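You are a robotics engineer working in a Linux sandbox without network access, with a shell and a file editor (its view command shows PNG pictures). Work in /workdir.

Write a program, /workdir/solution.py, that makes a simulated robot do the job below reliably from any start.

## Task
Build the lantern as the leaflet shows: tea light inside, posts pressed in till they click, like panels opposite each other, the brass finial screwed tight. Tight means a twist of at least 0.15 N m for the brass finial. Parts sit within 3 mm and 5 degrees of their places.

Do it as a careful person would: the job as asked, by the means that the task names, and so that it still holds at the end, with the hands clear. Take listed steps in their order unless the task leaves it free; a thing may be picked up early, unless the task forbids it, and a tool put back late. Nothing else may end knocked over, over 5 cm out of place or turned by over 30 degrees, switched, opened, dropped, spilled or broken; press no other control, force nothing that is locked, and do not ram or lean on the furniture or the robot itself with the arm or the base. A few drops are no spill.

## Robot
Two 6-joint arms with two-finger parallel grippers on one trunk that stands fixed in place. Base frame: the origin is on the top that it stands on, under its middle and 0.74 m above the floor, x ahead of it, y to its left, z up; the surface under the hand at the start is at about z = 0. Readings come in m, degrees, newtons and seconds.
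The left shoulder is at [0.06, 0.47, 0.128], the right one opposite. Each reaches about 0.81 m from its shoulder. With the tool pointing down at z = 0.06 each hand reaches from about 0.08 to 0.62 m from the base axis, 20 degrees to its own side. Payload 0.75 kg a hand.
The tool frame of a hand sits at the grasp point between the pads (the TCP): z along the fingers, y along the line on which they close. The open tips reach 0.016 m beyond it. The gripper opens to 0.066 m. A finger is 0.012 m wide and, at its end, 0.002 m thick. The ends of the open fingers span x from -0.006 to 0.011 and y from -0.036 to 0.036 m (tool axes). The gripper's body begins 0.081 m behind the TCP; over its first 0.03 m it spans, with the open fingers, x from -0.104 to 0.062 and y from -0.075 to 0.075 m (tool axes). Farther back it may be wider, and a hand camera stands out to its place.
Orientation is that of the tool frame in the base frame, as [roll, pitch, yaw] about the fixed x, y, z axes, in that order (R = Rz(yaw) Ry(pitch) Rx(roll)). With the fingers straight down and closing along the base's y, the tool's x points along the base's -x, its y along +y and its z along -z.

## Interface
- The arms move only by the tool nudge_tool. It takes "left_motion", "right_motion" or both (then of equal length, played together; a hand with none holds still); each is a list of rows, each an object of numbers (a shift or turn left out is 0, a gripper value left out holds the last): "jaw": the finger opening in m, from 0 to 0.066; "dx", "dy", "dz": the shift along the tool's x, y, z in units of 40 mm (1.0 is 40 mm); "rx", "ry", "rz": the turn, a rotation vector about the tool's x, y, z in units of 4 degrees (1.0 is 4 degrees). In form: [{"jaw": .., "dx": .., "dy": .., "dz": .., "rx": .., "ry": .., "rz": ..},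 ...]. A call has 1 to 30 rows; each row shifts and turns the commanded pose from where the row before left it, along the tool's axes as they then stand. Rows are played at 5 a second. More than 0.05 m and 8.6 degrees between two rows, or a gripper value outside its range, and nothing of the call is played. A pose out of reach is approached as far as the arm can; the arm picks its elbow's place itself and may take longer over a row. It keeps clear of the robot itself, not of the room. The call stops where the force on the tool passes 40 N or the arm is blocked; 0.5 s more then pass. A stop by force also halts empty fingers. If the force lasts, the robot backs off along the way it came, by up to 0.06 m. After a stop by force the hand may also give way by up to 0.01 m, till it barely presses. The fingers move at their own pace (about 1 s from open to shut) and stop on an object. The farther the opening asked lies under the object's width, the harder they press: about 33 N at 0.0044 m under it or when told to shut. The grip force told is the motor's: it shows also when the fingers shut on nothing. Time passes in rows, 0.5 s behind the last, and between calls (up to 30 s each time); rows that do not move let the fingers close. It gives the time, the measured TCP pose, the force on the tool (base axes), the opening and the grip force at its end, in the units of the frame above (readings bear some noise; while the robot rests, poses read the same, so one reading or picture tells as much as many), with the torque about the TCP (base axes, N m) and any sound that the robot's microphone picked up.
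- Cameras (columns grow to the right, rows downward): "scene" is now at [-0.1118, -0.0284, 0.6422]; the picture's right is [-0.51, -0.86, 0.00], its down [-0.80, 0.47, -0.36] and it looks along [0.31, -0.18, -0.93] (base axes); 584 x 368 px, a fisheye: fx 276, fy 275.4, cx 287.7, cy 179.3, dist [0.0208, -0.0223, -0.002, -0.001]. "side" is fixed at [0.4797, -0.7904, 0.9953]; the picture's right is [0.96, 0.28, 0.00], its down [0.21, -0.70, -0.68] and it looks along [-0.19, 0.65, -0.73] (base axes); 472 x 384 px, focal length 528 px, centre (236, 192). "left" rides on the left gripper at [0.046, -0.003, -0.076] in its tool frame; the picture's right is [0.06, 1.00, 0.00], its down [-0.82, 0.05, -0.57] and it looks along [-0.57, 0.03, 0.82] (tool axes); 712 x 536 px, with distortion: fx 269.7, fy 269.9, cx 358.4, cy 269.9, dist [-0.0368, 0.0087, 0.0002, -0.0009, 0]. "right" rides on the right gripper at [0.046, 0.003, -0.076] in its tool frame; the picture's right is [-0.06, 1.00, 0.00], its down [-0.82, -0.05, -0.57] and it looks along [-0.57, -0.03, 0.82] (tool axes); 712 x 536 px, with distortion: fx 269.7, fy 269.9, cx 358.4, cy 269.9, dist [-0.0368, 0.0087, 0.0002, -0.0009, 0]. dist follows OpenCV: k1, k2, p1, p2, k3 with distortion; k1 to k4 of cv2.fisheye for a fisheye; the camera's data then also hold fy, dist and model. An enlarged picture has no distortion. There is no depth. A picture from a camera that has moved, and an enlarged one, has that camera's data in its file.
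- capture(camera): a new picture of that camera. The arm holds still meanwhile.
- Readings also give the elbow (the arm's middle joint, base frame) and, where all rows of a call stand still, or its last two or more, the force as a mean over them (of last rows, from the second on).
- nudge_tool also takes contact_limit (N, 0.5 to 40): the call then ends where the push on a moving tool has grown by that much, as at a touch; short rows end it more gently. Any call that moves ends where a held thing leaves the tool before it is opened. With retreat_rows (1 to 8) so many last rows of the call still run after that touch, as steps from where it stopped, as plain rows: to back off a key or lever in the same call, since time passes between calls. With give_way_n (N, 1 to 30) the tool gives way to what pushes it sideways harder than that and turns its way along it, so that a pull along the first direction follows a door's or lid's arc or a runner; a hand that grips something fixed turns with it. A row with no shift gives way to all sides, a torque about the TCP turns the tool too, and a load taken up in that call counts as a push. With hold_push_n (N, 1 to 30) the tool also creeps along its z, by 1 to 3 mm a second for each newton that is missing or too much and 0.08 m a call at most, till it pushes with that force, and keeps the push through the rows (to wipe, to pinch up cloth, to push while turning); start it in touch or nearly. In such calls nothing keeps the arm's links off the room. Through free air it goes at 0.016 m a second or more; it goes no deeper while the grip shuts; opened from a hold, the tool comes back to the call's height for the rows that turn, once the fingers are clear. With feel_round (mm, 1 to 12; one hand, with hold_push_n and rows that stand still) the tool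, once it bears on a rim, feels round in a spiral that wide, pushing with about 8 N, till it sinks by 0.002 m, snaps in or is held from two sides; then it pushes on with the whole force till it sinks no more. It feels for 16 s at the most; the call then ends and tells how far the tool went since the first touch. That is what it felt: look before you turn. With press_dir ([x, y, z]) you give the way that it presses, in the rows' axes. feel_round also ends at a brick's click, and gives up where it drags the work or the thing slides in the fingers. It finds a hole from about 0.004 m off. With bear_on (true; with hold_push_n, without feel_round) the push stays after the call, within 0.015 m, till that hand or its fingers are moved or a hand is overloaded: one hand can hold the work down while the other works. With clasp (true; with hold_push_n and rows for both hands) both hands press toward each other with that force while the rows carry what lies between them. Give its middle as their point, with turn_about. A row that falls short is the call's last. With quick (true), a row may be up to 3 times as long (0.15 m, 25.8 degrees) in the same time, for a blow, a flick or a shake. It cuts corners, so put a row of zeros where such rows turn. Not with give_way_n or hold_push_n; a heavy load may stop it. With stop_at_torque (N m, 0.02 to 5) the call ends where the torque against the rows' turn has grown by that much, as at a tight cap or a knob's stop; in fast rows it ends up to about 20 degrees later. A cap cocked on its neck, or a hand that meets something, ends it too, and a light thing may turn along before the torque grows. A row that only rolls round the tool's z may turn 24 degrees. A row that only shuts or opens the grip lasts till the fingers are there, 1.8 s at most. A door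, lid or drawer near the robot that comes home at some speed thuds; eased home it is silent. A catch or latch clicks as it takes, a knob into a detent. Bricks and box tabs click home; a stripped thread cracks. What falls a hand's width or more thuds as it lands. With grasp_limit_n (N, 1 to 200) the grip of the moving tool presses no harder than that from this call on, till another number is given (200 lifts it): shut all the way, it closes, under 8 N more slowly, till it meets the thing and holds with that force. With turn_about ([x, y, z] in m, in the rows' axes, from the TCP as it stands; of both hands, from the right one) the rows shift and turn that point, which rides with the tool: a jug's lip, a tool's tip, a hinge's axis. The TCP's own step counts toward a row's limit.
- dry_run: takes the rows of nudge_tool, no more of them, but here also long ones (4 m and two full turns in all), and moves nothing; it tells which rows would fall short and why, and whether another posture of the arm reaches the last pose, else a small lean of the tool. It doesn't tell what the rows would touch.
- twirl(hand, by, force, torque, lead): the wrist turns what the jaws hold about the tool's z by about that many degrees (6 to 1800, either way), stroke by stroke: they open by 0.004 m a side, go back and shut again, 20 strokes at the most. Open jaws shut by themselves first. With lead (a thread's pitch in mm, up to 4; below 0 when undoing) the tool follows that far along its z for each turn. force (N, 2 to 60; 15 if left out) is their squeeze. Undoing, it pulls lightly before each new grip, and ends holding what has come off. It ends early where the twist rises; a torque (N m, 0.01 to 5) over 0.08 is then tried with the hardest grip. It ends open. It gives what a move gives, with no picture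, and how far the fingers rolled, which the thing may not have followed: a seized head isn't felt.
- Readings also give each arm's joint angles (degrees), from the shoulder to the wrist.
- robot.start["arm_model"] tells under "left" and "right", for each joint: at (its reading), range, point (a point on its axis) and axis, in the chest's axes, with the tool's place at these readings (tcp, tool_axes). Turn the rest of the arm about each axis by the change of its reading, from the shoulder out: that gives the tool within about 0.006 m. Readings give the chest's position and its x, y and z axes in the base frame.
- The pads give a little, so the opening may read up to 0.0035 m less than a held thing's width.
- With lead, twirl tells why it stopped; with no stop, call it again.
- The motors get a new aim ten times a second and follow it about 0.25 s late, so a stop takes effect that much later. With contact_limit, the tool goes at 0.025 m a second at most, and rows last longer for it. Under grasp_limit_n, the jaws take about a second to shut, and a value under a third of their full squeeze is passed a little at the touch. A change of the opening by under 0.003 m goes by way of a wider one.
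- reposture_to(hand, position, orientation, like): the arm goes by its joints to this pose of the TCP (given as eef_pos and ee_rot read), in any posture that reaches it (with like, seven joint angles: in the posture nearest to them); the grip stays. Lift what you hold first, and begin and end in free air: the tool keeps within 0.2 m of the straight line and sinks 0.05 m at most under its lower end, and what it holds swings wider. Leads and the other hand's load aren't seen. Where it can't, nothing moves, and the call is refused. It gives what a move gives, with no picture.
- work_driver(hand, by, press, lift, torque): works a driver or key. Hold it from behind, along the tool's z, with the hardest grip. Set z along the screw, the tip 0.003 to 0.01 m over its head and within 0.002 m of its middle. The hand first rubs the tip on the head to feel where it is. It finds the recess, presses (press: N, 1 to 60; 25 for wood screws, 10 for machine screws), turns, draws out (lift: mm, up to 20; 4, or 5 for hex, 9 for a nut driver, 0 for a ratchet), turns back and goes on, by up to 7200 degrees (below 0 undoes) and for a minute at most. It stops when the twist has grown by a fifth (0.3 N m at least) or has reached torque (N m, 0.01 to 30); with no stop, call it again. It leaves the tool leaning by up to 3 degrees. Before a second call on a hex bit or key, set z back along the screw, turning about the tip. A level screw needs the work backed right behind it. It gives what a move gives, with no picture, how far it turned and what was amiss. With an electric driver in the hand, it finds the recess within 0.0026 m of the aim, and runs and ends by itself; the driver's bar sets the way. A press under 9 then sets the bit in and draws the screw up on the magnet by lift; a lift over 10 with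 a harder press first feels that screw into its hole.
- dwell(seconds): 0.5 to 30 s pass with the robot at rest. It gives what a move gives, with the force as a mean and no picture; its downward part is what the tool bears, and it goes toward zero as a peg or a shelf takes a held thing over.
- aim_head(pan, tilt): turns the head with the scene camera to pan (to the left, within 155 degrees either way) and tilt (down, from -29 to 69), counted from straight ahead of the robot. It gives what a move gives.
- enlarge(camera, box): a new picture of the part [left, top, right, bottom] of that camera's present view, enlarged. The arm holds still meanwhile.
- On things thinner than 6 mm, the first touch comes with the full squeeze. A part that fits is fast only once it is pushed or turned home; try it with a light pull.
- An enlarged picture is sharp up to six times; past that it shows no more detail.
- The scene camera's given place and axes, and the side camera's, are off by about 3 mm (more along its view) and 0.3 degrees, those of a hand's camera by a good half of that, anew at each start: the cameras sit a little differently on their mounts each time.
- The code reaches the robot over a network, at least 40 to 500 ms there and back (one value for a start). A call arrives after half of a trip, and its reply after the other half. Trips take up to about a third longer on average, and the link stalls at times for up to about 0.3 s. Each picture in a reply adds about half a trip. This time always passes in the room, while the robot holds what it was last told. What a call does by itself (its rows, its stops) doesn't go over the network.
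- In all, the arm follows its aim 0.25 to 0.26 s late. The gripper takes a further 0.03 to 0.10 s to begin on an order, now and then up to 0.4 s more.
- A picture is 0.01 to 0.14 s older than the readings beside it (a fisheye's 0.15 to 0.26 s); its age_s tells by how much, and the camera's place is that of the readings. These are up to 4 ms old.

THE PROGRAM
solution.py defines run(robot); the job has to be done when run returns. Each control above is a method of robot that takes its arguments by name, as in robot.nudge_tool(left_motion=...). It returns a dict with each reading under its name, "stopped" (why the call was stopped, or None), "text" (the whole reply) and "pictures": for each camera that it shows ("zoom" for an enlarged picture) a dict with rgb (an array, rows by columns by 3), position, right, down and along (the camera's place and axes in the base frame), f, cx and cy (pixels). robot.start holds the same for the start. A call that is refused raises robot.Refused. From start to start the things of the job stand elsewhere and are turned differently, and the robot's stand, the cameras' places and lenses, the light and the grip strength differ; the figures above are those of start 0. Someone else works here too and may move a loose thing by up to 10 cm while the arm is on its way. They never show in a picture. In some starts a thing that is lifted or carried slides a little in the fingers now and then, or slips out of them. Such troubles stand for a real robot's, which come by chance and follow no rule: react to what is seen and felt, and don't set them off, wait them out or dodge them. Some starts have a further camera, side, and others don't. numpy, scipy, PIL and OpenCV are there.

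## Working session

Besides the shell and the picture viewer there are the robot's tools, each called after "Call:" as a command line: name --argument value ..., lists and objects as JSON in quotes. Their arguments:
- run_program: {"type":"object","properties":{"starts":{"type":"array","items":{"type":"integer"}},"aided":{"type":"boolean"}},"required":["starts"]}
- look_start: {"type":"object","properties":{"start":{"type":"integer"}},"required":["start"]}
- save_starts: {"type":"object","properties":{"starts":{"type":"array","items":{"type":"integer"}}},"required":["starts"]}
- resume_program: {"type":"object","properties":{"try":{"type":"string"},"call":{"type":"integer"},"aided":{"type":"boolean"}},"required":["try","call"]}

Start 0 reads:
clock: 0.0
left_eef_pos: [0.3415, 0.0871, 0.2211]
left_ee_rot: [179.0, -0.8, 179.8]
left_wrist_force: [-0.8, 0.6, -1.1]
left_wrist_torque: [0.05, 0.01, 0.01]
left_width: 0.0661
left_grip_force: 0.0
left_joint angles: [53.6, 25.7, 0.0, 55.1, 0.1, 100.6, 53.4]
left_elbow: [0.1688, 0.3214, 0.374]
right_eef_pos: [0.3532, -0.2224, 0.223]
right_ee_rot: [-179.3, -0.9, -179.8]
right_wrist_force: [0.5, -0.1, 0.1]
right_wrist_torque: [-0.02, -0.01, 0.03]
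right_width: 0.0659
right_grip_force: 0.1
right_joint angles: [40.1, 5.5, 0.0, 84.2, 0.1, 91.6, 39.9]
right_elbow: [0.1282, -0.4127, 0.4231]
chest position: [-0.0001, 0.0, 0.1281]
chest axes: [[1.0, 0.0, 0.0], [0.0, 1.0, 0.0], [0.0, 0.0, 1.0]]
head pan, tilt: [-30.6, 68.8]
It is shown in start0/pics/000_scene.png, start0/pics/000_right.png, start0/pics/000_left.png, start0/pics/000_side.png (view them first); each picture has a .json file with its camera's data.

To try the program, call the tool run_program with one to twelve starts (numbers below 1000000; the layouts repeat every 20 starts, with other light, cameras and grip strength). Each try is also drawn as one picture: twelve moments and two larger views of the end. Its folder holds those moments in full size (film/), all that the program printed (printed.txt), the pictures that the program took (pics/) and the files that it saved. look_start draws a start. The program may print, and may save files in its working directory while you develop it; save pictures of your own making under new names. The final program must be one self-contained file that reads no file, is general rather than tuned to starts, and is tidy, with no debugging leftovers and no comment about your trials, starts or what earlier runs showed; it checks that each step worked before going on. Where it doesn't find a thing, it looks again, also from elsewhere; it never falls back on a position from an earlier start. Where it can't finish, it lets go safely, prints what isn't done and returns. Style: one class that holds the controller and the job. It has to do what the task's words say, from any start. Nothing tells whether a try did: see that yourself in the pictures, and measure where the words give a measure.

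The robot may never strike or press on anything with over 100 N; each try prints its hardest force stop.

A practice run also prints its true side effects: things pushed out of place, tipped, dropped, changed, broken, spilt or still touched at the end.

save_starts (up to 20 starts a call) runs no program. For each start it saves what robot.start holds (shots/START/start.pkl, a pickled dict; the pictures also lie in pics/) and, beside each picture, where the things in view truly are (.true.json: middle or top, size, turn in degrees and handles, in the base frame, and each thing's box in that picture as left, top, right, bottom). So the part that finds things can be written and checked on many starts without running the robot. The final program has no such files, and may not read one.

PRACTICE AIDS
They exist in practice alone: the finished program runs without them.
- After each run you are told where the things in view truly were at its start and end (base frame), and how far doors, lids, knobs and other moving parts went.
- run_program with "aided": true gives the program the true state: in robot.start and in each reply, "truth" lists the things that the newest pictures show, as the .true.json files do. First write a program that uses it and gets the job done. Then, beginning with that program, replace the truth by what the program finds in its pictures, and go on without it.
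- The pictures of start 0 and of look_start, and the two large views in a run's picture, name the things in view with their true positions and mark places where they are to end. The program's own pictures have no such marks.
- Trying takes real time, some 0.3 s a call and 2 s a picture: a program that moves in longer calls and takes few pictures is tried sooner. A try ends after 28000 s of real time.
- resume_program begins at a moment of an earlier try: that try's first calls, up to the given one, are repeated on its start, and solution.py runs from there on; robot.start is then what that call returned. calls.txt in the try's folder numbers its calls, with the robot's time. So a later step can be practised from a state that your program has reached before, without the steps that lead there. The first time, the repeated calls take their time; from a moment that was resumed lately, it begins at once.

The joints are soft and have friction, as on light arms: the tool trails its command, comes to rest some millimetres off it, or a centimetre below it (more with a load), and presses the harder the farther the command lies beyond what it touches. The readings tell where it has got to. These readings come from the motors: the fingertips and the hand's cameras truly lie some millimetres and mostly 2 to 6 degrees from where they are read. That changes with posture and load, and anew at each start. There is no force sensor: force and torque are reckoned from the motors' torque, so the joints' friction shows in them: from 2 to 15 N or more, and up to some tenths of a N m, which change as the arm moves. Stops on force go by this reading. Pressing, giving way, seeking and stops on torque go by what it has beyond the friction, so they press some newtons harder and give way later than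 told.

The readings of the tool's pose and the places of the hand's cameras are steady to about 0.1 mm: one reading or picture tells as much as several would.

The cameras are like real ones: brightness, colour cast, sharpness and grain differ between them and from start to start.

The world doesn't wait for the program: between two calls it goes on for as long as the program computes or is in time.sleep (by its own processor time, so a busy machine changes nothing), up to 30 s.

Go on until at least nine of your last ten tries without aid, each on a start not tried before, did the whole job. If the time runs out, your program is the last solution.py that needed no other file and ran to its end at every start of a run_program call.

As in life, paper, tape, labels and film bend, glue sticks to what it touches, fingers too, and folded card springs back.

```bash
cd /workdir; ls -laR . | head -50; cat start0/pics/*.json; nproc; free -g; python3 -c "import cv2, scipy, numpy; print(cv2.__version__, scipy.__version__, numpy.__version__)"; pip list 2>/dev/null
```

```text
.:
total 16
drwxr-xr-x  4 agent agent 4096 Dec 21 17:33 .
drwxr-xr-x 22 root  root  4096 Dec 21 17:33 ..
drwxr-xr-x  2 agent agent 4096 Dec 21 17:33 pics
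drwxr-xr-x  3 agent agent 4096 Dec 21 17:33 start0

./pics:
total 8
drwxr-xr-x 2 agent agent 4096 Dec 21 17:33 .
drwxr-xr-x 4 agent agent 4096 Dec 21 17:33 ..

./start0:
total 12
drwxr-xr-x 3 agent agent 4096 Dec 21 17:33 .
drwxr-xr-x 4 agent agent 4096 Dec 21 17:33 ..
drwxr-xr-x 2 agent agent 4096 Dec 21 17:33 pics

./start0/pics:
total 1556
drwxr-xr-x 2 agent agent   4096 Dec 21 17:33 .
drwxr-xr-x 3 agent agent   4096 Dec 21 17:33 ..
-rw-r--r-- 1 agent agent    277 Jan  1  1970 000_left.json
-rw-r--r-- 1 agent agent 485841 Jan  1  1970 000_left.png
-rw-r--r-- 1 agent agent    279 Jan  1  1970 000_right.json
-rw-r--r-- 1 agent agent 452453 Jan  1  1970 000_right.png
-rw-r--r-- 1 agent agent    276 Jan  1  1970 000_scene.json
-rw-r--r-- 1 agent agent 335896 Jan  1  1970 000_scene.png
-rw-r--r-- 1 agent agent    197 Jan  1  1970 000_side.json
-rw-r--r-- 1 agent agent 285115 Jan  1  1970 000_side.png
{"position": [0.2958, 0.0835, 0.2976], "right": [-0.0557, 0.9983, 0.0192], "down": [0.8261, 0.0353, 0.5623], "along": [0.5607, 0.0472, -0.8266], "f": 269.7, "cx": 358.4, "cy": 269.9, "fy": 269.9, "dist": [-0.0368, 0.0087, 0.0002, -0.0009, 0], "model": "radial", "age_s": 0.044}{"position": [0.3079, -0.2194, 0.2992], "right": [0.056, 0.9983, -0.0135], "down": [0.8271, -0.0388, 0.5607], "along": [0.5592, -0.0426, -0.8279], "f": 269.7, "cx": 358.4, "cy": 269.9, "fy": 269.9, "dist": [-0.0368, 0.0087, 0.0002, -0.0009, 0], "model": "radial", "age_s": 0.045}{"position": [-0.1118, -0.0284, 0.6422], "right": [-0.5089, -0.8608, 0.0], "down": [-0.8023, 0.4743, -0.3624], "along": [0.3119, -0.1844, -0.932], "f": 276.0, "cx": 287.7, "cy": 179.3, "fy": 275.4, "dist": [0.0208, -0.0223, -0.002, -0.001], "model": "fisheye", "age_s": 0.179}{"position": [0.4797, -0.7904, 0.9953], "right": [0.959,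 0.2833, 0.0], "down": [0.2073, -0.7017, -0.6816], "along": [-0.1931, 0.6537, -0.7317], "f": 527.5, "cx": 236.0, "cy": 192.0, "age_s": 0.103}2
               total        used        free      shared  buff/cache   available
Mem:               3           0           3           0           0           3
Swap:              0           0           0
4.12.0 1.16.1 2.3.5
```

View /workdir/start0/pics/000_scene.png

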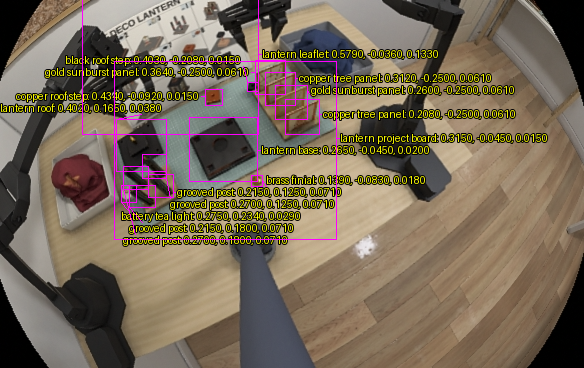

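View /workdir/start0/pics/000_right.png

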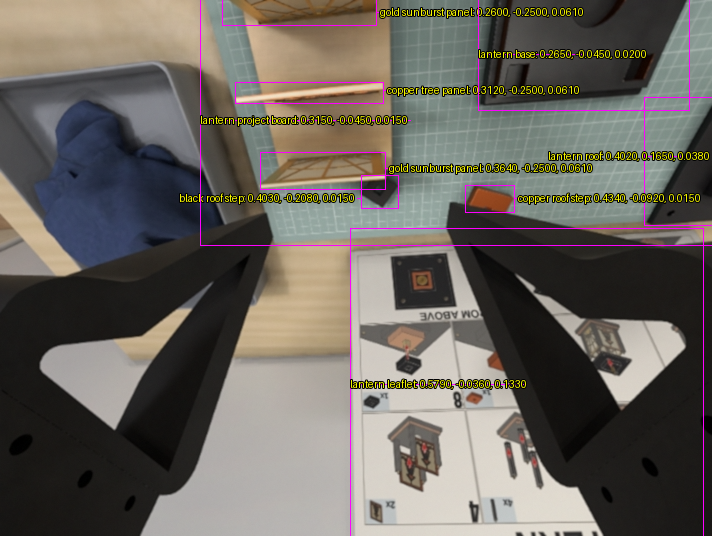

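View /workdir/start0/pics/000_left.png

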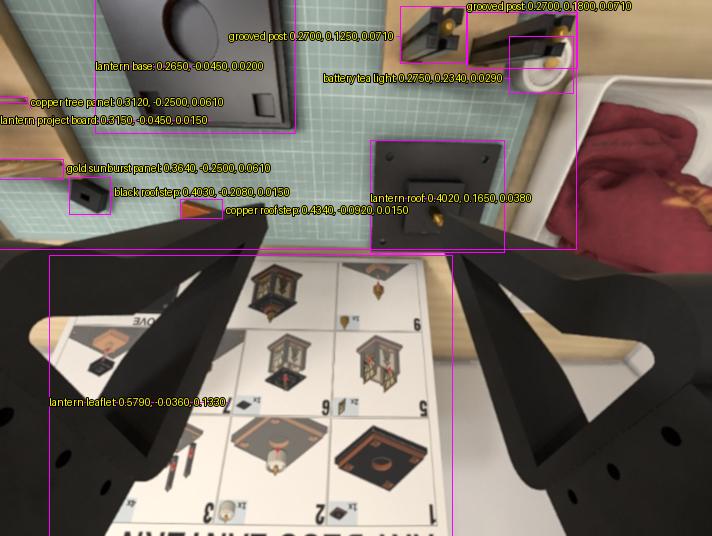

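View /workdir/start0/pics/000_side.png

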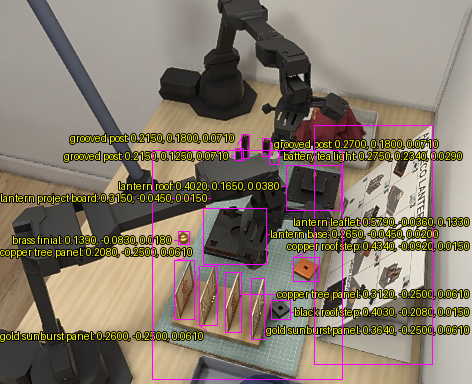

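Call:
save_starts --starts '[0,1,2,3,4,5,6,7,8,9,10,11,12,13,14,15,16,17,18,19]'

```text
shots/0: start.pkl, pics/000_scene.true.json, pics/000_right.true.json, pics/000_left.true.json, pics/000_side.true.json
shots/1: start.pkl, pics/000_scene.true.json, pics/000_right.true.json, pics/000_left.true.json, pics/000_side.true.json
shots/2: start.pkl, pics/000_scene.true.json, pics/000_right.true.json, pics/000_left.true.json, pics/000_side.true.json
shots/3: start.pkl, pics/000_scene.true.json, pics/000_right.true.json, pics/000_left.true.json, pics/000_side.true.json
shots/4: start.pkl, pics/000_scene.true.json, pics/000_right.true.json, pics/000_left.true.json, pics/000_side.true.json
shots/5: start.pkl, pics/000_scene.true.json, pics/000_right.true.json, pics/000_left.true.json, pics/000_side.true.json
shots/6: start.pkl, pics/000_scene.true.json, pics/000_right.true.json, pics/000_left.true.json, pics/000_side.true.json
shots/7: start.pkl, pics/000_scene.true.json, pics/000_right.true.json, pics/000_left.true.json, pics/000_side.true.json
shots/8: start.pkl, pics/000_scene.true.json, pics/000_right.true.json, pics/000_left.true.json, pics/000_side.true.json
shots/9: start.pkl, pics/000_scene.true.json, pics/000_right.true.json, pics/000_left.true.json, pics/000_side.true.json
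shots/10: start.pkl, pics/000_scene.true.json, pics/000_right.true.json, pics/000_left.true.json, pics/000_side.true.json
shots/11: start.pkl, pics/000_scene.true.json, pics/000_right.true.json, pics/000_left.true.json, pics/000_side.true.json
shots/12: start.pkl, pics/000_scene.true.json, pics/000_right.true.json, pics/000_left.true.json, pics/000_side.true.json
shots/13: start.pkl, pics/000_scene.true.json, pics/000_right.true.json, pics/000_left.true.json, pics/000_side.true.json
shots/14: start.pkl, pics/000_scene.true.json, pics/000_right.true.json, pics/000_left.true.json, pics/000_side.true.json
shots/15: start.pkl, pics/000_scene.true.json, pics/000_right.true.json, pics/000_left.true.json, pics/000_side.true.json
shots/16: start.pkl, pics/000_scene.true.json, pics/000_right.true.json, pics/000_left.true.json, pics/000_side.true.json
shots/17: start.pkl, pics/000_scene.true.json, pics/000_right.true.json, pics/000_left.true.json, pics/000_side.true.json
shots/18: start.pkl, pics/000_scene.true.json, pics/000_right.true.json, pics/000_left.true.json, pics/000_side.true.json
shots/19: start.pkl, pics/000_scene.true.json, pics/000_right.true.json, pics/000_left.true.json, pics/000_side.true.json
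```

```bash
cd /workdir; ls shots/0 shots/0/pics; python3 -c "
import pickle
d=pickle.load(open('shots/0/start.pkl','rb'))
for k,v in d.items():
    if k=='pictures':
        for c,p in v.items(): print(c,{a:(b if a!='rgb' else b.shape) for a,b in p.items()})
    else: print(k,':',v)
"; cat shots/0/pics/000_scene.true.json
```

```text
shots/0:
pics
start.pkl

shots/0/pics:
000_left.json
000_left.png
000_left.true.json
000_right.json
000_right.png
000_right.true.json
000_scene.json
000_scene.png
000_scene.true.json
000_side.json
000_side.png
000_side.true.json
stopped : None
text : clock: 0.0
left_eef_pos: [0.3415, 0.0871, 0.2211]
left_ee_rot: [179.0, -0.8, 179.8]
left_wrist_force: [-0.8, 0.6, -1.1]
left_wrist_torque: [0.05, 0.01, 0.01]
left_width: 0.0661
left_grip_force: 0.0
left_joint angles: [53.6, 25.7, 0.0, 55.1, 0.1, 100.6, 53.4]
left_elbow: [0.1688, 0.3214, 0.374]
right_eef_pos: [0.3532, -0.2224, 0.223]
right_ee_rot: [-179.3, -0.9, -179.8]
right_wrist_force: [0.5, -0.1, 0.1]
right_wrist_torque: [-0.02, -0.01, 0.03]
right_width: 0.0659
right_grip_force: 0.1
right_joint angles: [40.1, 5.5, 0.0, 84.2, 0.1, 91.6, 39.9]
right_elbow: [0.1282, -0.4127, 0.4231]
chest position: [-0.0001, 0.0, 0.1281]
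chest axes: [[1.0, 0.0, 0.0], [0.0, 1.0, 0.0], [0.0, 0.0, 1.0]]
head pan, tilt: [-30.6, 68.8]
clock : 0.0
left_eef_pos : [0.3415, 0.0871, 0.2211]
left_ee_rot : [179.0, -0.8, 179.8]
left_wrist_force : [-0.8, 0.6, -1.1]
left_wrist_torque : [0.05, 0.01, 0.01]
left_width : 0.0661
left_grip_force : 0.0
left_joint angles : [53.6, 25.7, 0.0, 55.1, 0.1, 100.6, 53.4]
left_elbow : [0.1688, 0.3214, 0.374]
right_eef_pos : [0.3532, -0.2224, 0.223]
right_ee_rot : [-179.3, -0.9, -179.8]
right_wrist_force : [0.5, -0.1, 0.1]
right_wrist_torque : [-0.02, -0.01, 0.03]
right_width : 0.0659
right_grip_force : 0.1
right_joint angles : [40.1, 5.5, 0.0, 84.2, 0.1, 91.6, 39.9]
right_elbow : [0.1282, -0.4127, 0.4231]
chest position : [-0.0001, 0.0, 0.1281]
chest axes : [[1.0, 0.0, 0.0], [0.0, 1.0, 0.0], [0.0, 0.0, 1.0]]
head pan, tilt : [-30.6, 68.8]
scene {'position': array([-0.1118, -0.0284,  0.6422]), 'right': array([-0.5089, -0.8608,  0.    ]), 'down': array([-0.8023,  0.4743, -0.3624]), 'along': array([ 0.3119, -0.1844, -0.932 ]), 'f': 276.0, 'cx': 287.7, 'cy': 179.3, 'fy': 275.4, 'dist': array([ 0.0208, -0.0223, -0.002 , -0.001 ]), 'model': 'fisheye', 'age_s': 0.179, 'rgb': (368, 584, 3)}
right {'position': array([ 0.3079, -0.2194,  0.2992]), 'right': array([ 0.056 ,  0.9983, -0.0135]), 'down': array([ 0.8271, -0.0388,  0.5607]), 'along': array([ 0.5592, -0.0426, -0.8279]), 'f': 269.7, 'cx': 358.4, 'cy': 269.9, 'fy': 269.9, 'dist': array([-0.0368,  0.0087,  0.0002, -0.0009,  0.    ]), 'model': 'radial', 'age_s': 0.045, 'rgb': (536, 712, 3)}
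left {'position': array([0.2958, 0.0835, 0.2976]), 'right': array([-0.0557,  0.9983,  0.0192]), 'down': array([0.8261, 0.0353, 0.5623]), 'along': array([ 0.5607,  0.0472, -0.8266]), 'f': 269.7, 'cx': 358.4, 'cy': 269.9, 'fy': 269.9, 'dist': array([-0.0368,  0.0087,  0.0002, -0.0009,  0.    ]), 'model': 'radial', 'age_s': 0.044, 'rgb': (536, 712, 3)}
side {'position': array([ 0.4797, -0.7904,  0.9953]), 'right': array([0.959 , 0.2833, 0.    ]), 'down': array([ 0.2073, -0.7017, -0.6816]), 'along': array([-0.1931,  0.6537, -0.7317]), 'f': 527.5, 'cx': 236.0, 'cy': 192.0, 'age_s': 0.103, 'rgb': (384, 472, 3)}
arm_model : {'left': {'at': [53.65, 25.67, 0.0, 55.06, 0.08, 100.6, 53.38], 'range': [[-175.0, 175.0], [-104.0, 70.0], [0.0, 0.0], [2.0, 178.0], [-175.0, 175.0], [-105.0, 126.0], [-175.0, 175.0]], 'point': [[0.06, 0.47, -0.048], [0.06, 0.47, 0.0], [0.06, 0.47, 0.0], [0.1689, 0.3221, 0.2446], [0.2859, 0.1631, 0.2768], [0.3444, 0.0836, 0.2929], [0.3428, 0.0855, 0.1882]], 'axis': [[0.0, 0.0, -1.0], [0.8054, 0.5928, 0.0], [0.0, 0.0, 0.0], [0.8054, 0.5928, 0.0], [-0.585, 0.7949, -0.161], [0.8055, 0.5926, -0.0014], [0.015, -0.018, 0.9997]], 'slides': [False, False, False, False, False, False, False], 'tcp': [0.3414, 0.0872, 0.0932], 'tool_axes': [[-0.9999, 0.004, 0.0143], [0.0043, 0.9998, 0.0179], [-0.0142, 0.018, -0.9997]]}, 'right': {'at': [40.14, 5.49, 0.0, 84.17, 0.06, 91.57, 39.89], 'range': [[-175.0, 175.0], [-104.0, 70.0], [0.0, 0.0], [2.0, 178.0], [-175.0, 175.0], [-105.0, 126.0], [-175.0, 175.0]], 'point': [[0.06, -0.47, -0.048], [0.06, -0.47, 0.0], [0.06, -0.47, 0.0], [0.1273, -0.4133, 0.293], [0.2802, -0.2843, 0.2941], [0.3566, -0.2199, 0.2947], [0.3548, -0.2212, 0.19]], 'axis': [[0.0, 0.0, 1.0], [-0.6447, 0.7644, 0.0], [0.0, 0.0, 0.0], [-0.6447, 0.7644, 0.0], [0.7644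, 0.6447, 0.0059], [-0.6447, 0.7644, 0.0011], [-0.0171, -0.013, -0.9998]], 'slides': [False, False, False, False, False, False, False], 'tcp': [0.3533, -0.2225, 0.095], 'tool_axes': [[-0.9999, -0.0035, 0.0163], [-0.0037, 0.9999, -0.0129], [-0.0163, -0.013, -0.9998]]}}
{"time_s": 0.0, "things": [{"name": "battery tea light", "centre": [0.275, 0.234, 0.029], "size": [0.038, 0.038, 0.04], "yaw": -39.0, "tilt": 0, "foot_top_z": [0.009, 0.049], "box": [121, 185, 136, 202]}, {"name": "copper tree panel", "centre": [0.208, -0.25, 0.061], "size": [0.087, 0.003, 0.104], "yaw": -90.0, "tilt": 2, "foot_top_z": [0.009, 0.113], "box": [285, 99, 319, 134]}, {"name": "gold sunburst panel", "centre": [0.26, -0.25, 0.061], "size": [0.087, 0.003, 0.104], "yaw": -90.0, "tilt": 2, "foot_top_z": [0.009, 0.113], "box": [275, 85, 307, 119]}, {"name": "copper tree panel", "centre": [0.312, -0.25, 0.061], "size": [0.087, 0.003, 0.104], "yaw": -90.0, "tilt": 2, "foot_top_z": [0.009, 0.113], "box": [265, 72, 295, 105]}, {"name": "gold sunburst panel", "centre": [0.364, -0.25, 0.061], "size": [0.087, 0.003, 0.104], "yaw": -90.0, "tilt": 2, "foot_top_z": [0.009, 0.113], "box": [255, 60, 285, 94]}, {"name": "lantern roof", "centre": [0.402, 0.165, 0.038], "size": [0.124, 0.124, 0.057], "yaw": -179.0, "tilt": 0, "foot_top_z": [0.009, 0.066], "box": [116, 119, 166, 171]}, {"name": "copper roof step", "centre": [0.434, -0.092, 0.015], "size": [0.042, 0.042, 0.012], "yaw": -108.0, "tilt": 0, "foot_top_z": [0.009, 0.021], "box": [205, 89, 222, 105]}, {"name": "black roof step", "centre": [0.403, -0.208, 0.015], "size": [0.028, 0.028, 0.012], "yaw": -126.0, "tilt": 0, "foot_top_z": [0.009, 0.021], "box": [247, 82, 258, 91]}, {"name": "grooved post", "centre": [0.215, 0.125, 0.071], "size": [0.016, 0.016, 0.124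], "yaw": -90.0, "tilt": 0, "foot_top_z": [0.009, 0.133], "box": [148, 174, 173, 197]}, {"name": "grooved post", "centre": [0.27, 0.125, 0.071], "size": [0.016, 0.016, 0.124], "yaw": -90.0, "tilt": 0, "foot_top_z": [0.009, 0.133], "box": [142, 154, 166, 178]}, {"name": "grooved post", "centre": [0.215, 0.18, 0.071], "size": [0.016, 0.016, 0.124], "yaw": -90.0, "tilt": 0, "foot_top_z": [0.009, 0.133], "box": [129, 185, 155, 207]}, {"name": "grooved post", "centre": [0.27, 0.18, 0.071], "size": [0.016, 0.016, 0.124], "yaw": -90.0, "tilt": 0, "foot_top_z": [0.009, 0.133], "box": [123, 166, 148, 189]}, {"name": "brass finial", "centre": [0.139, -0.083, 0.018], "size": [0.024, 0.024, 0.036], "yaw": -174.0, "tilt": 0, "foot_top_z": [0.0, 0.036], "box": [251, 175, 262, 186]}, {"name": "lantern base", "centre": [0.265, -0.045, 0.02], "size": [0.136, 0.136, 0.022], "yaw": -90.0, "tilt": 0, "foot_top_z": [0.009, 0.031], "box": [189, 117, 257, 181]}, {"name": "lantern project board", "centre": [0.315, -0.045, 0.015], "size": [0.59, 0.3, 0.029], "yaw": -90.0, "tilt": 0, "foot_top_z": [0.0, 0.029], "box": [114, 61, 336, 239]}, {"name": "lantern leaflet", "centre": [0.579, -0.036, 0.133], "size": [0.42, 0.193, 0.265], "yaw": -90.0, "tilt": 0, "foot_top_z": [0.0, 0.265], "box": [82, -24, 258, 134]}]}
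```

```bash
cd /workdir; mkdir -p dev out; cat > dev/lay.py <<'E'
import json,pickle,glob
for s in range(20):
    d=pickle.load(open(f'shots/{s}/start.pkl','rb'))
    T={}
    for f in sorted(glob.glob(f'shots/{s}/pics/*.true.json')):
        for t in json.load(open(f))['things']:
            T[(t['name'],tuple(t['centre']))]=t
    print('---',s,list(d['pictures']),d['left_eef_pos'],d['right_eef_pos'],d['head pan, tilt'],d['chest position'], d['pictures']['scene']['position'])
    for k in sorted(T):
        t=T[k]; print('  ',t['name'],t['centre'],t['size'],t['yaw'],t['tilt'],t['foot_top_z'])
E
python3 dev/lay.py | head -140
```

```text
--- 0 ['scene', 'right', 'left', 'side'] [0.3415, 0.0871, 0.2211] [0.3532, -0.2224, 0.223] [-30.6, 68.8] [-0.0001, 0.0, 0.1281] [-0.1118 -0.0284  0.6422]
   battery tea light [0.275, 0.234, 0.029] [0.038, 0.038, 0.04] -39.0 0 [0.009, 0.049]
   black roof step [0.403, -0.208, 0.015] [0.028, 0.028, 0.012] -126.0 0 [0.009, 0.021]
   brass finial [0.139, -0.083, 0.018] [0.024, 0.024, 0.036] -174.0 0 [0.0, 0.036]
   copper roof step [0.434, -0.092, 0.015] [0.042, 0.042, 0.012] -108.0 0 [0.009, 0.021]
   copper tree panel [0.208, -0.25, 0.061] [0.087, 0.003, 0.104] -90.0 2 [0.009, 0.113]
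   copper tree panel [0.312, -0.25, 0.061] [0.087, 0.003, 0.104] -90.0 2 [0.009, 0.113]
   gold sunburst panel [0.26, -0.25, 0.061] [0.087, 0.003, 0.104] -90.0 2 [0.009, 0.113]
   gold sunburst panel [0.364, -0.25, 0.061] [0.087, 0.003, 0.104] -90.0 2 [0.009, 0.113]
   grooved post [0.215, 0.125, 0.071] [0.016, 0.016, 0.124] -90.0 0 [0.009, 0.133]
   grooved post [0.215, 0.18, 0.071] [0.016, 0.016, 0.124] -90.0 0 [0.009, 0.133]
   grooved post [0.27, 0.125, 0.071] [0.016, 0.016, 0.124] -90.0 0 [0.009, 0.133]
   grooved post [0.27, 0.18, 0.071] [0.016, 0.016, 0.124] -90.0 0 [0.009, 0.133]
   lantern base [0.265, -0.045, 0.02] [0.136, 0.136, 0.022] -90.0 0 [0.009, 0.031]
   lantern leaflet [0.579, -0.036, 0.133] [0.42, 0.193, 0.265] -90.0 0 [0.0, 0.265]
   lantern project board [0.315, -0.045, 0.015] [0.59, 0.3, 0.029] -90.0 0 [0.0, 0.029]
   lantern roof [0.402, 0.165, 0.038] [0.124, 0.124, 0.057] -179.0 0 [0.009, 0.066]
--- 1 ['scene', 'right', 'left', 'side'] [0.3332, 0.115, 0.2215] [0.3162, -0.1555, 0.2228] [-0.9, 54.7] [-0.0, -0.0, 0.1281] [-0.0877 -0.0012  0.658 ]
   battery tea light [0.31, -0.112, 0.029] [0.038, 0.038, 0.04] -65.0 0 [0.009, 0.049]
   black roof step [0.255, 0.137, 0.015] [0.028, 0.028, 0.012] 15.0 0 [0.009, 0.021]
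   brass finial [0.31, 0.11, 0.027] [0.024, 0.024, 0.036] 3.0 0 [0.009, 0.045]
   copper roof step [0.384, 0.053, 0.015] [0.042, 0.042, 0.012] -44.0 0 [0.009, 0.021]
   copper tree panel [0.158, -0.2, 0.061] [0.087, 0.003, 0.104] -90.0 2 [0.009, 0.113]
   copper tree panel [0.262, -0.2, 0.061] [0.087, 0.003, 0.104] -90.0 2 [0.009, 0.113]
   gold sunburst panel [0.21, -0.2, 0.061] [0.087, 0.003, 0.104] -90.0 2 [0.009, 0.113]
   gold sunburst panel [0.314, -0.2, 0.061] [0.087, 0.003, 0.104] -90.0 2 [0.009, 0.113]
   grooved post [0.165, 0.175, 0.071] [0.016, 0.016, 0.124] -90.0 0 [0.009, 0.133]
   grooved post [0.165, 0.23, 0.071] [0.016, 0.016, 0.124] -90.0 0 [0.009, 0.133]
   grooved post [0.22, 0.175, 0.071] [0.016, 0.016, 0.124] -90.0 0 [0.009, 0.133]
   grooved post [0.22, 0.23, 0.071] [0.016, 0.016, 0.124] -90.0 0 [0.009, 0.133]
   lantern base [0.215, 0.005, 0.02] [0.136, 0.136, 0.022] -90.0 0 [0.009, 0.031]
   lantern leaflet [0.53, 0.018, 0.133] [0.42, 0.193, 0.265] -90.0 0 [0.0, 0.265]
   lantern project board [0.265, 0.005, 0.015] [0.59, 0.3, 0.029] -90.0 0 [0.0, 0.029]
   lantern roof [0.347, 0.245, 0.038] [0.124, 0.124, 0.057] -85.0 0 [0.009, 0.066]
--- 2 ['scene', 'right', 'left', 'side'] [0.2788, 0.2195, 0.326] [0.3449, -0.065, 0.2211] [-4.1, 68.8] [-0.0, 0.0001, 0.1279] [-0.1042 -0.004   0.6422]
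   battery tea light [0.483, -0.066, 0.029] [0.038, 0.038, 0.04] 140.0 0 [0.009, 0.049]
   black roof step [0.491, 0.183, 0.015] [0.028, 0.028, 0.012] 131.0 0 [0.009, 0.021]Traceback (most recent call last):
  File "/workdir/dev/lay.py", line 10, in <module>
    t=T[k]; print('  ',t['name'],t['centre'],t['size'],t['yaw'],t['tilt'],t['foot_top_z'])
                                             ~^^^^^^^^
KeyError: 'size'
```

```bash
cd /workdir; python3 -c "
import pickle,cv2,numpy as np
ims=[]
for s in range(20):
    d=pickle.load(open(f'shots/{s}/start.pkl','rb'))
    ims.append(d['pictures']['scene']['rgb'])
print([i.shape for i in ims])
for k in range(2):
    rows=[np.hstack([cv2.resize(ims[k*9+r*3+c],(584,368)) for c in range(3)]) for r in range(3)]
    cv2.imwrite(f'out/m{k}.png',np.vstack(rows)[...,::-1])
"
```

```text
[(368, 584, 3), (368, 584, 3), (368, 584, 3), (368, 584, 3), (368, 584, 3), (368, 584, 3), (368, 584, 3), (368, 584, 3), (368, 584, 3), (368, 584, 3), (368, 584, 3), (368, 584, 3), (368, 584, 3), (368, 584, 3), (368, 584, 3), (368, 584, 3), (368, 584, 3), (368, 584, 3), (368, 584, 3), (368, 584, 3)]
```

View /workdir/out/m0.png

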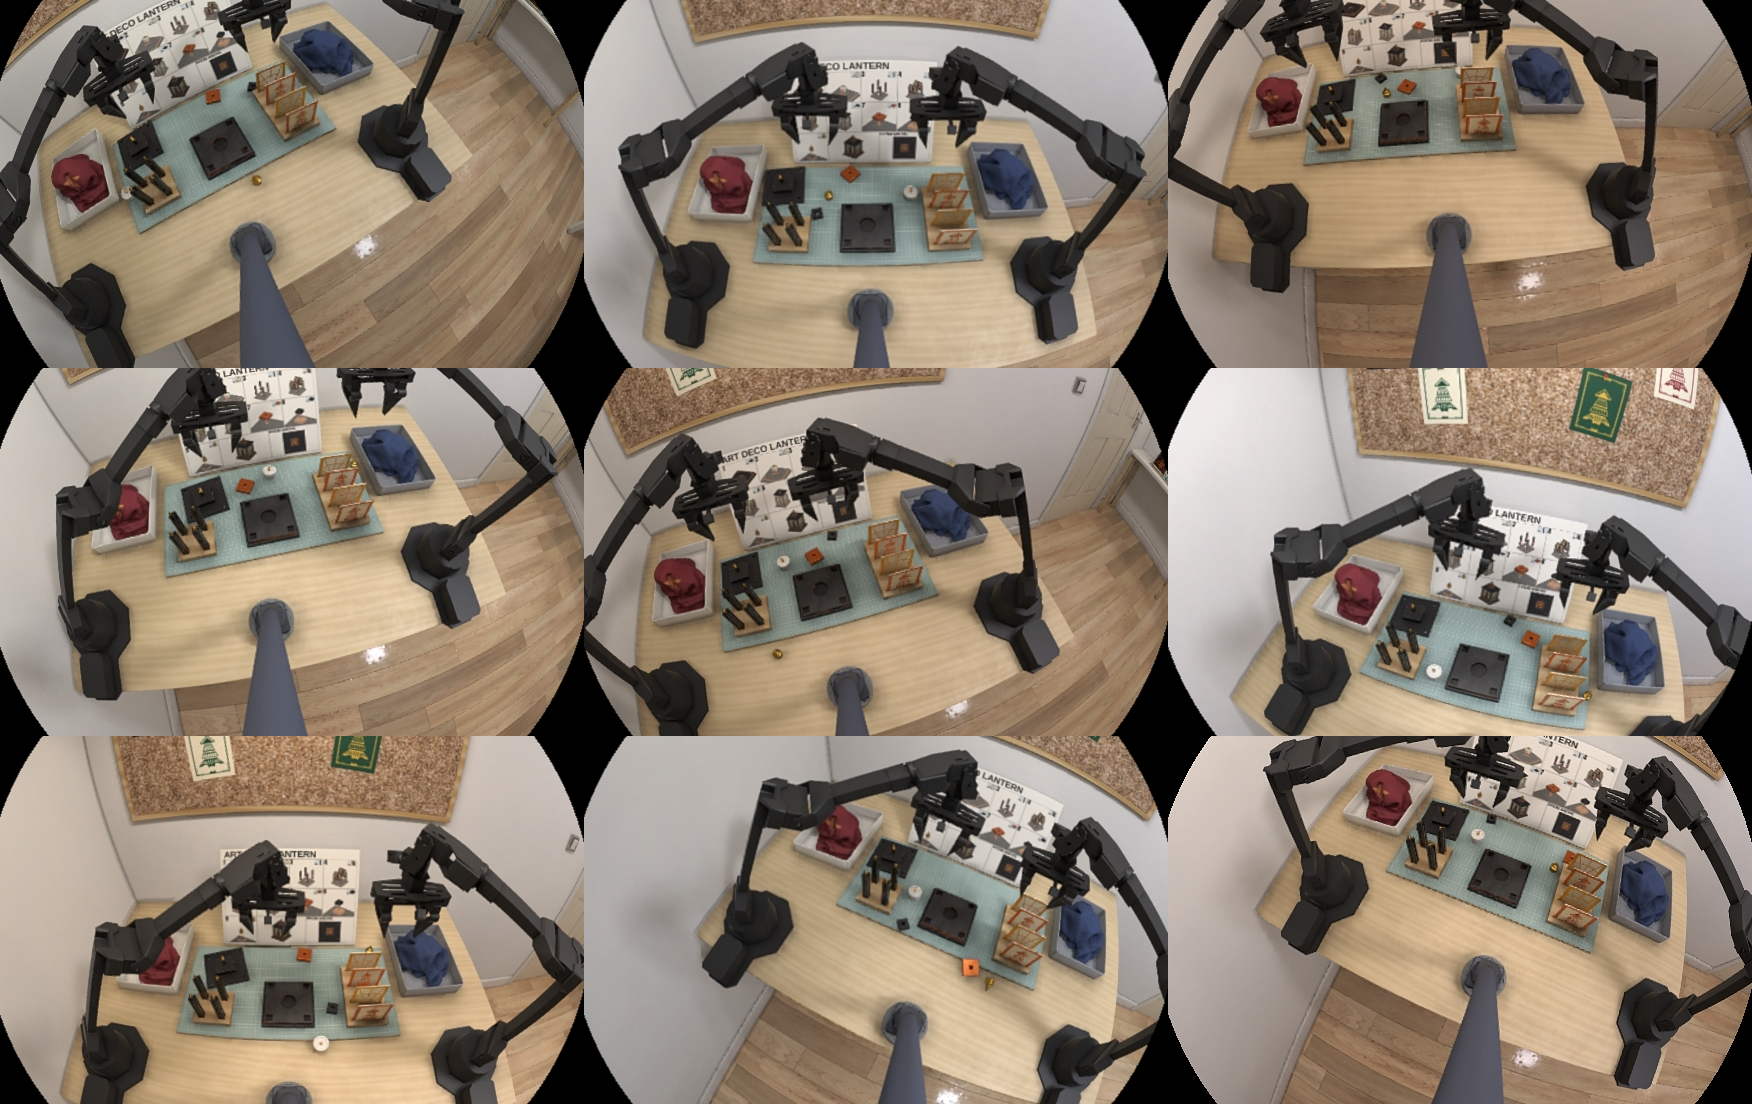

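```bash
cd /workdir; cat > dev/lay.py <<'E'
import json,pickle,glob
import numpy as np
for s in range(20):
    d=pickle.load(open(f'shots/{s}/start.pkl','rb'))
    T={}
    for f in sorted(glob.glob(f'shots/{s}/pics/*.true.json')):
        for t in json.load(open(f))['things']:
            if 'size' in t: T[(t['name'],tuple(t['centre']))]=t
            else: 
                if s==2: print(t)
    print('---',s,list(d['pictures']),d['left_eef_pos'],d['right_eef_pos'],d['head pan, tilt'])
    b=[t for t in T.values() if t['name']=='lantern base'][0]
    print('   base',b['centre'],b['yaw'], end=' | ')
    for k in sorted(T):
        t=T[k]
        if t['name'] in('lantern base',): continue
        r=np.round((np.array(t['centre'])-b['centre'])[:2]*1000).astype(int).tolist()
        if t['name'] in ('grooved post',) or 'panel' in t['name']: print(t['name'][:2],r,int(t['yaw']),end=' ')
        else: print(t['name'].replace('lantern ','').replace('battery ',''),r,int(t['yaw']),t['foot_top_z'][0],end='; ')
    print()
E
python3 dev/lay.py
```

```text
--- 0 ['scene', 'right', 'left', 'side'] [0.3415, 0.0871, 0.2211] [0.3532, -0.2224, 0.223] [-30.6, 68.8]
   base [0.265, -0.045, 0.02] -90.0 | tea light [10, 279] -39 0.009; black roof step [138, -163] -126 0.009; brass finial [-126, -38] -174 0.0; copper roof step [169, -47] -108 0.009; co [-57, -205] -90 co [47, -205] -90 go [-5, -205] -90 go [99, -205] -90 gr [-50, 170] -90 gr [-50, 225] -90 gr [5, 170] -90 gr [5, 225] -90 leaflet [314, 9] -90 0.0; project board [50, 0] -90 0.0; roof [137, 210] -179 0.009; 
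--- 1 ['scene', 'right', 'left', 'side'] [0.3332, 0.115, 0.2215] [0.3162, -0.1555, 0.2228] [-0.9, 54.7]
   base [0.215, 0.005, 0.02] -90.0 | tea light [95, -117] -65 0.009; black roof step [40, 132] 15 0.009; brass finial [95, 105] 3 0.009; copper roof step [169, 48] -44 0.009; co [-57, -205] -90 co [47, -205] -90 go [-5, -205] -90 go [99, -205] -90 gr [-50, 170] -90 gr [-50, 225] -90 gr [5, 170] -90 gr [5, 225] -90 leaflet [315, 13] -90 0.0; project board [50, 0] -90 0.0; roof [132, 240] -85 0.009; 
{'name': 'blue t-shirt', 'centre': [0.459, -0.31, 0.038], 'corners': [[0.349, -0.33, 0.005], [0.437, -0.405, 0.006], [0.56, -0.265, 0.012], [0.463, -0.221, 0.028]], 'top_z': 0.117, 'box': [-3, 172, 90, 255]}
{'name': 'blue t-shirt', 'centre': [0.459, -0.31, 0.038], 'corners': [[0.349, -0.33, 0.005], [0.437, -0.405, 0.006], [0.56, -0.265, 0.012], [0.463, -0.221, 0.028]], 'top_z': 0.117, 'box': [53, 147, 219, 327]}
{'name': 'blue t-shirt', 'centre': [0.459, -0.31, 0.038], 'corners': [[0.349, -0.33, 0.005], [0.437, -0.405, 0.006], [0.56, -0.265, 0.012], [0.463, -0.221, 0.028]], 'top_z': 0.117, 'box': [343, 46, 404, 106]}
{'name': 'blue t-shirt', 'centre': [0.459, -0.31, 0.038], 'corners': [[0.349, -0.33, 0.005], [0.437, -0.405, 0.006], [0.56, -0.265, 0.012], [0.463, -0.221, 0.028]], 'top_z': 0.117}
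--- 2 ['scene', 'right', 'left', 'side'] [0.2788, 0.2195, 0.326] [0.3449, -0.065, 0.2211] [-4.1, 68.8]
   base [0.315, 0.105, 0.02] -90.0 | tea light [168, -171] 140 0.009; black roof step [176, 78] 131 0.009; brass finial [109, 54] 32 0.009; copper roof step [129, -6] 147 0.009; co [-57, -205] -90 co [47, -205] -90 go [-5, -205] -90 go [99, -205] -90 gr [-50, 170] -90 gr [-50, 225] -90 gr [5, 170] -90 gr [5, 225] -90 project board [50, 0] -90 0.0; roof [122, 222] -87 0.009; 
--- 3 ['scene', 'right', 'left', 'side'] [0.3496, 0.0414, 0.2209] [0.3139, -0.2771, 0.3044] [-12.8, 65.8]
   base [0.265, -0.045, 0.02] -90.0 | tea light [151, -31] 41 0.009; black roof step [136, -197] -169 0.009; brass finial [133, -287] -35 0.009; copper roof step [123, 45] -118 0.009; co [-57, -205] -90 co [47, -205] -90 go [-5, -205] -90 go [99, -205] -90 gr [-50, 170] -90 gr [-50, 225] -90 gr [5, 170] -90 gr [5, 225] -90 leaflet [310, 0] -90 0.0; project board [50, 0] -90 0.0; roof [111, 167] 8 0.009; 
--- 4 ['scene', 'right', 'left', 'side'] [0.3162, 0.1588, 0.2701] [0.344, -0.0706, 0.2214] [-17.6, 53.4]
   base [0.265, 0.005, 0.02] -90.0 | tea light [115, 85] -43 0.009; black roof step [175, -71] 162 0.009; brass finial [-136, 146] 176 0.0; copper roof step [117, -4] -71 0.009; co [-57, -205] -90 co [47, -205] -90 go [-5, -205] -90 go [99, -205] -90 gr [-50, 170] -90 gr [-50, 225] -90 gr [5, 170] -90 gr [5, 225] -90 leaflet [310, 0] -90 0.0; project board [50, 0] -90 0.0; roof [122, 222] -87 0.009; 
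--- 5 ['scene', 'right', 'left', 'side'] [0.3307, 0.1237, 0.2525] [0.3253, -0.1352, 0.2222] [17.0, 41.0]
   base [0.215, 0.055, 0.02] -90.0 | tea light [-36, 104] -71 0.009; black roof step [179, -49] 160 0.009; brass finial [-10, -289] -147 0.009; copper roof step [131, -117] 165 0.009; co [-57, -205] -90 co [47, -205] -90 go [-5, -205] -90 go [99, -205] -90 gr [-50, 170] -90 gr [-50, 225] -90 gr [5, 170] -90 gr [5, 225] -90 leaflet [310, 0] -90 0.0; project board [50, 0] -90 0.0; roof [122, 222] -87 0.009; 
--- 6 ['scene', 'right', 'left', 'side'] [0.3484, 0.0545, 0.2212] [0.2798, -0.2167, 0.2935] [1.1, 44.0]
   base [0.265, 0.005, 0.02] -90.0 | tea light [-115, -80] -85 -0.001; black roof step [-14, -116] -102 0.009; brass finial [179, -249] -99 0.009; copper roof step [167, -46] -100 0.009; co [-57, -205] -90 co [47, -205] -90 go [-5, -205] -90 go [99, -205] -90 gr [-50, 170] -90 gr [-50, 225] -90 gr [5, 170] -90 gr [5, 225] -90 leaflet [310, 0] -90 0.0; project board [50, 0] -90 0.0; roof [117, 188] 17 0.009; 
--- 7 ['scene', 'right', 'left', 'side'] [0.3426, 0.0845, 0.2208] [0.316, -0.1552, 0.223] [26.8, 60.1]
   base [0.315, 0.005, 0.02] -90.0 | tea light [21, 111] -64 0.009; black roof step [-80, 102] 38 0.009; brass finial [-138, -162] 98 -0.011; copper roof step [-115, -102] -68 0.0; co [-57, -205] -90 co [47, -205] -90 go [-5, -205] -90 go [99, -205] -90 gr [-50, 170] -90 gr [-50, 225] -90 gr [5, 170] -90 gr [5, 225] -90 leaflet [310, 0] -90 0.0; project board [50, 0] -90 0.0; roof [122, 222] -87 0.009; 
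--- 8 ['scene', 'right', 'left', 'side'] [0.3174, 0.1552, 0.2231] [0.3198, -0.1489, 0.2458] [23.3, 68.8]
   base [0.265, 0.055, 0.02] -90.0 | tea light [96, 103] 1 0.009; black roof step [182, 91] 10 0.009; brass finial [93, -129] 99 0.009; copper roof step [148, -171] 174 0.009; co [-57, -205] -90 co [47, -205] -90 go [-5, -205] -90 go [99, -205] -90 gr [-50, 170] -90 gr [-50, 225] -90 gr [5, 170] -90 gr [5, 225] -90 leaflet [310, 0] -90 0.0; project board [50, 0] -90 0.0; roof [122, 222] -87 0.009; 
--- 9 ['scene', 'right', 'left', 'side'] [0.3164, 0.1571, 0.2221] [0.3066, -0.1756, 0.2647] [3.0, 44.6]
   base [0.265, 0.055, 0.02] -90.0 | tea light [-116, -124] -149 -0.003; black roof step [-62, 279] 51 0.009; brass finial [186, -246] 152 0.009; copper roof step [173, 7] -1 0.009; co [-57, -205] -90 co [47, -205] -90 go [-5, -205] -90 go [99, -205] -90 gr [-50, 170] -90 gr [-50, 225] -90 gr [5, 170] -90 gr [5, 225] -90 leaflet [316, 13] -90 0.0; project board [50, 0] -90 0.0; roof [105, 197] -1 0.009; 
--- 10 ['scene', 'right', 'left', 'side'] [0.3235, 0.1428, 0.2538] [0.3273, -0.1296, 0.2468] [26.7, 55.9]
   base [0.265, 0.005, 0.02] -90.0 | tea light [-117, -57] -45 -0.003; black roof step [-23, 103] 177 0.009; brass finial [127, -72] -72 0.009; copper roof step [165, 6] -18 0.009; co [-57, -205] -90 co [47, -205] -90 go [-5, -205] -90 go [99, -205] -90 gr [-50, 170] -90 gr [-50, 225] -90 gr [5, 170] -90 gr [5, 225] -90 leaflet [310, 0] -90 0.0; project board [50, 0] -90 0.0; roof [-82, 320] 95 0.0; 
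--- 11 ['scene', 'right', 'left', 'side'] [0.3364, 0.1046, 0.222] [0.3628, -0.2059, 0.223] [7.5, 63.7]
   base [0.315, 0.005, 0.02] -90.0 | tea light [44, -116] 45 0.009; black roof step [151, -207] -153 0.009; brass finial [-217, -191] -168 0.0; copper roof step [103, -48] -94 0.009; co [-57, -205] -90 co [47, -205] -90 go [-5, -205] -90 go [99, -205] -90 gr [-50, 170] -90 gr [-50, 225] -90 gr [5, 170] -90 gr [5, 225] -90 project board [50, 0] -90 0.0; roof [122, 222] -87 0.009; 
--- 12 ['scene', 'right', 'left', 'side'] [0.2879, 0.2063, 0.3073] [0.3436, -0.0759, 0.2429] [22.1, 46.1]
   base [0.215, 0.055, 0.02] -90.0 | tea light [-117, 59] -135 -0.003; black roof step [-77, 293] -118 0.009; brass finial [-41, 132] -10 0.009; copper roof step [-102, -228] -53 0.0; co [-57, -205] -90 co [47, -205] -90 go [-5, -205] -90 go [99, -205] -90 gr [-50, 170] -90 gr [-50, 225] -90 gr [5, 170] -90 gr [5, 225] -90 leaflet [314, 22] -91 0.0; project board [50, 0] -90 0.0; roof [122, 222] -87 0.009; 
--- 13 ['scene', 'right', 'left', 'side'] [0.3209, 0.1488, 0.269] [0.3258, -0.1335, 0.2438] [-19.8, 64.5]
   base [0.265, 0.005, 0.02] -90.0 | tea light [-89, -104] -177 0.009; black roof step [-112, -15] -51 0.0; brass finial [75, -122] 87 0.009; copper roof step [144, 112] 0 0.009; co [-57, -205] -90 co [47, -205] -90 go [-5, -205] -90 go [99, -205] -90 gr [-50, 170] -90 gr [-50, 225] -90 gr [5, 170] -90 gr [5, 225] -90 leaflet [310, 0] -90 0.0; project board [50, 0] -90 0.0; roof [122, 222] -87 0.009; 
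--- 14 ['scene', 'right', 'left', 'side'] [0.3434, 0.0802, 0.2211] [0.3551, -0.2191, 0.2236] [-9.7, 52.7]
   base [0.265, 0.055, 0.02] -90.0 | tea light [51, -109] 127 0.009; black roof step [115, 47] -118 0.009; brass finial [162, -252] 3 0.009; copper roof step [-183, -185] -33 0.0; co [-57, -205] -90 co [47, -205] -90 go [-5, -205] -90 go [99, -205] -90 gr [-50, 170] -90 gr [-50, 225] -90 gr [5, 170] -90 gr [5, 225] -90 project board [50, 0] -90 0.0; roof [122, 222] -87 0.009; 
--- 15 ['scene', 'right', 'left', 'side'] [0.296, 0.1944, 0.263] [0.283, -0.0461, 0.2601] [-3.0, 46.7]
   base [0.315, 0.005, 0.02] -90.0 | tea light [-154, 226] -85 0.0; black roof step [25, 264] -170 0.009; brass finial [-77, 115] 159 0.009; copper roof step [163, 2] 151 0.009; co [-57, -205] -90 co [47, -205] -90 go [-5, -205] -90 go [99, -205] -90 gr [-50, 170] -90 gr [-50, 225] -90 gr [5, 170] -90 gr [5, 225] -90 project board [50, 0] -90 0.0; roof [122, 222] -87 0.009; 
--- 16 ['scene', 'right', 'left', 'side'] [0.3925, 0.403, 0.2668] [0.2872, -0.0042, 0.2203] [22.2, 68.8]
   base [0.215, 0.055, 0.02] -90.0 | tea light [3, 280] -122 0.009; black roof step [178, 102] -22 0.009; brass finial [-140, -34] 36 -0.014; copper roof step [-43, -106] -97 0.009; co [-57, -205] -90 co [47, -205] -90 go [-5, -205] -90 go [99, -205] -90 gr [-50, 170] -90 gr [-50, 225] -90 gr [5, 170] -90 gr [5, 225] -90 project board [50, 0] -90 0.0; roof [122, 222] -87 0.009; 
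--- 17 ['scene', 'right', 'left', 'side'] [0.3386, 0.2453, 0.2448] [0.3496, -0.0336, 0.2208] [11.7, 68.8]
   base [0.265, 0.005, 0.02] -90.0 | tea light [-97, 149] 153 0.009; black roof step [100, -7] 165 0.009; brass finial [91, 95] 0 0.009; copper roof step [7, 110] -153 0.009; co [-57, -205] -90 co [47, -205] -90 go [-5, -205] -90 go [99, -205] -90 gr [-50, 170] -90 gr [-50, 225] -90 gr [5, 170] -90 gr [5, 225] -90 leaflet [310, 0] -90 0.0; project board [50, 0] -90 0.0; roof [122, 222] -87 0.009; 
--- 18 ['scene', 'right', 'left', 'side'] [0.3468, 0.0645, 0.221] [0.3334, -0.2529, 0.2656] [22.1, 53.0]
   base [0.165, -0.045, 0.02] -90.0 | tea light [-115, 248] 64 -0.003; black roof step [-134, -86] -49 0.0; brass finial [-13, -120] -94 0.009; copper roof step [154, -138] 64 0.009; co [-57, -205] -90 co [47, -205] -90 go [-5, -205] -90 go [99, -205] -90 gr [-50, 170] -90 gr [-50, 225] -90 gr [5, 170] -90 gr [5, 225] -90 leaflet [316, 10] -90 0.0; project board [50, 0] -90 0.0; roof [122, 222] -87 0.009; 
--- 19 ['scene', 'right', 'left', 'side'] [0.3266, 0.1345, 0.2504] [0.3287, -0.1269, 0.2569] [-13.2, 68.8]
   base [0.265, 0.055, 0.02] -90.0 | tea light [-8, -120] -89 0.009; black roof step [140, -190] -100 0.009; brass finial [-68, -276] 101 0.009; copper roof step [140, 53] -30 0.009; co [-57, -205] -90 co [47, -205] -90 go [-5, -205] -90 go [99, -205] -90 gr [-50, 170] -90 gr [-50, 225] -90 gr [5, 170] -90 gr [5, 225] -90 leaflet [310, 0] -90 0.0; project board [50, 0] -90 0.0; roof [122, 222] -87 0.009; 
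```

Call:
look_start --start 1

```text
clock: 0.0
left_eef_pos: [0.3332, 0.115, 0.2215]
left_ee_rot: [179.0, -0.8, 179.7]
left_wrist_force: [-0.2, 0.4, 0.1]
left_wrist_torque: [-0.03, 0.02, -0.01]
left_width: 0.0659
left_grip_force: 0.1
left_joint angles: [52.4, 19.0, 0.0, 65.4, 0.1, 96.9, 52.0]
left_elbow: [0.1527, 0.3495, 0.3933]
right_eef_pos: [0.3162, -0.1555, 0.2228]
right_ee_rot: [-179.2, -0.8, -179.5]
right_wrist_force: [0.0, -0.2, -0.2]
right_wrist_torque: [-0.04, -0.01, -0.02]
right_width: 0.0659
right_grip_force: 0.0
right_joint angles: [50.8, 9.8, 0.0, 78.5, 0.1, 92.9, 50.3]
right_elbow: [0.1288, -0.3883, 0.4151]
chest position: [-0.0, -0.0, 0.1281]
chest axes: [[1.0, 0.0, 0.0], [0.0, 1.0, 0.0], [0.0, 0.0, 1.0]]
head pan, tilt: [-0.9, 54.7]
pictures: runs/002_start1/pics/000_scene.png, runs/002_start1/pics/000_right.png, runs/002_start1/pics/000_left.png, runs/002_start1/pics/000_side.png
```

```bash
cd /workdir; cat > solution.py <<'E'
import numpy as np, cv2
from scipy.spatial.transform import Rotation as Rot
def save(n,p): cv2.imwrite(n+'.png',p['rgb'][...,::-1])
def run(robot):
    print([m for m in dir(robot) if not m.startswith('_')])
    r=robot.nudge_tool(left_motion=[{'dy':1.0}]*5,right_motion=[{'dy':-1.0}]*5)
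    print(r['text']); print(r.keys(), r['pictures'].keys())
    r=robot.aim_head(pan=0,tilt=40)
    print(r['text']); print(r.keys(), r['pictures'].keys())
    r=robot.capture(camera='scene')
    print(r['text']); print(r.keys(), r['pictures'].keys())
    p=r['pictures']['scene']; save('scene',p)
    def proj(X):
        d=np.array(X)-p['position']; c=np.array([d@p['right'],d@p['down'],d@p['along']])
        th=np.arctan2(np.hypot(c[0],c[1]),c[2]); s=th/np.hypot(c[0],c[1])*p['f']
        return p['cx']+c[0]*s,p['cy']+c[1]*s
    def zoom(n,X,w):
        u,v=proj(X)
        r=robot.enlarge(camera='scene',box=[int(u-w),int(v-w*.63),int(u+w),int(v+w*.63)])
        z=r['pictures']['zoom']; print(n,{a:(b if a!='rgb' else b.shape) for a,b in z.items()})
        save(n,z)
    zoom('leaf',[0.53,0.018,0.133],100)
    for i,(y,z,x) in enumerate([(0.12,0.19,0.57),(-0.08,0.19,0.57),(0.12,0.06,0.49),(-0.08,0.06,0.49)]):
        zoom(f'leaf{i}',[x,y,z],48)
    zoom('base',[0.215,0.005,0.02],48)
    zoom('posts',[0.19,0.2,0.07],48)
    zoom('panels',[0.24,-0.2,0.06],60)
    zoom('roof',[0.34,0.2,0.03],48)
E
```

```text
(no output)
```

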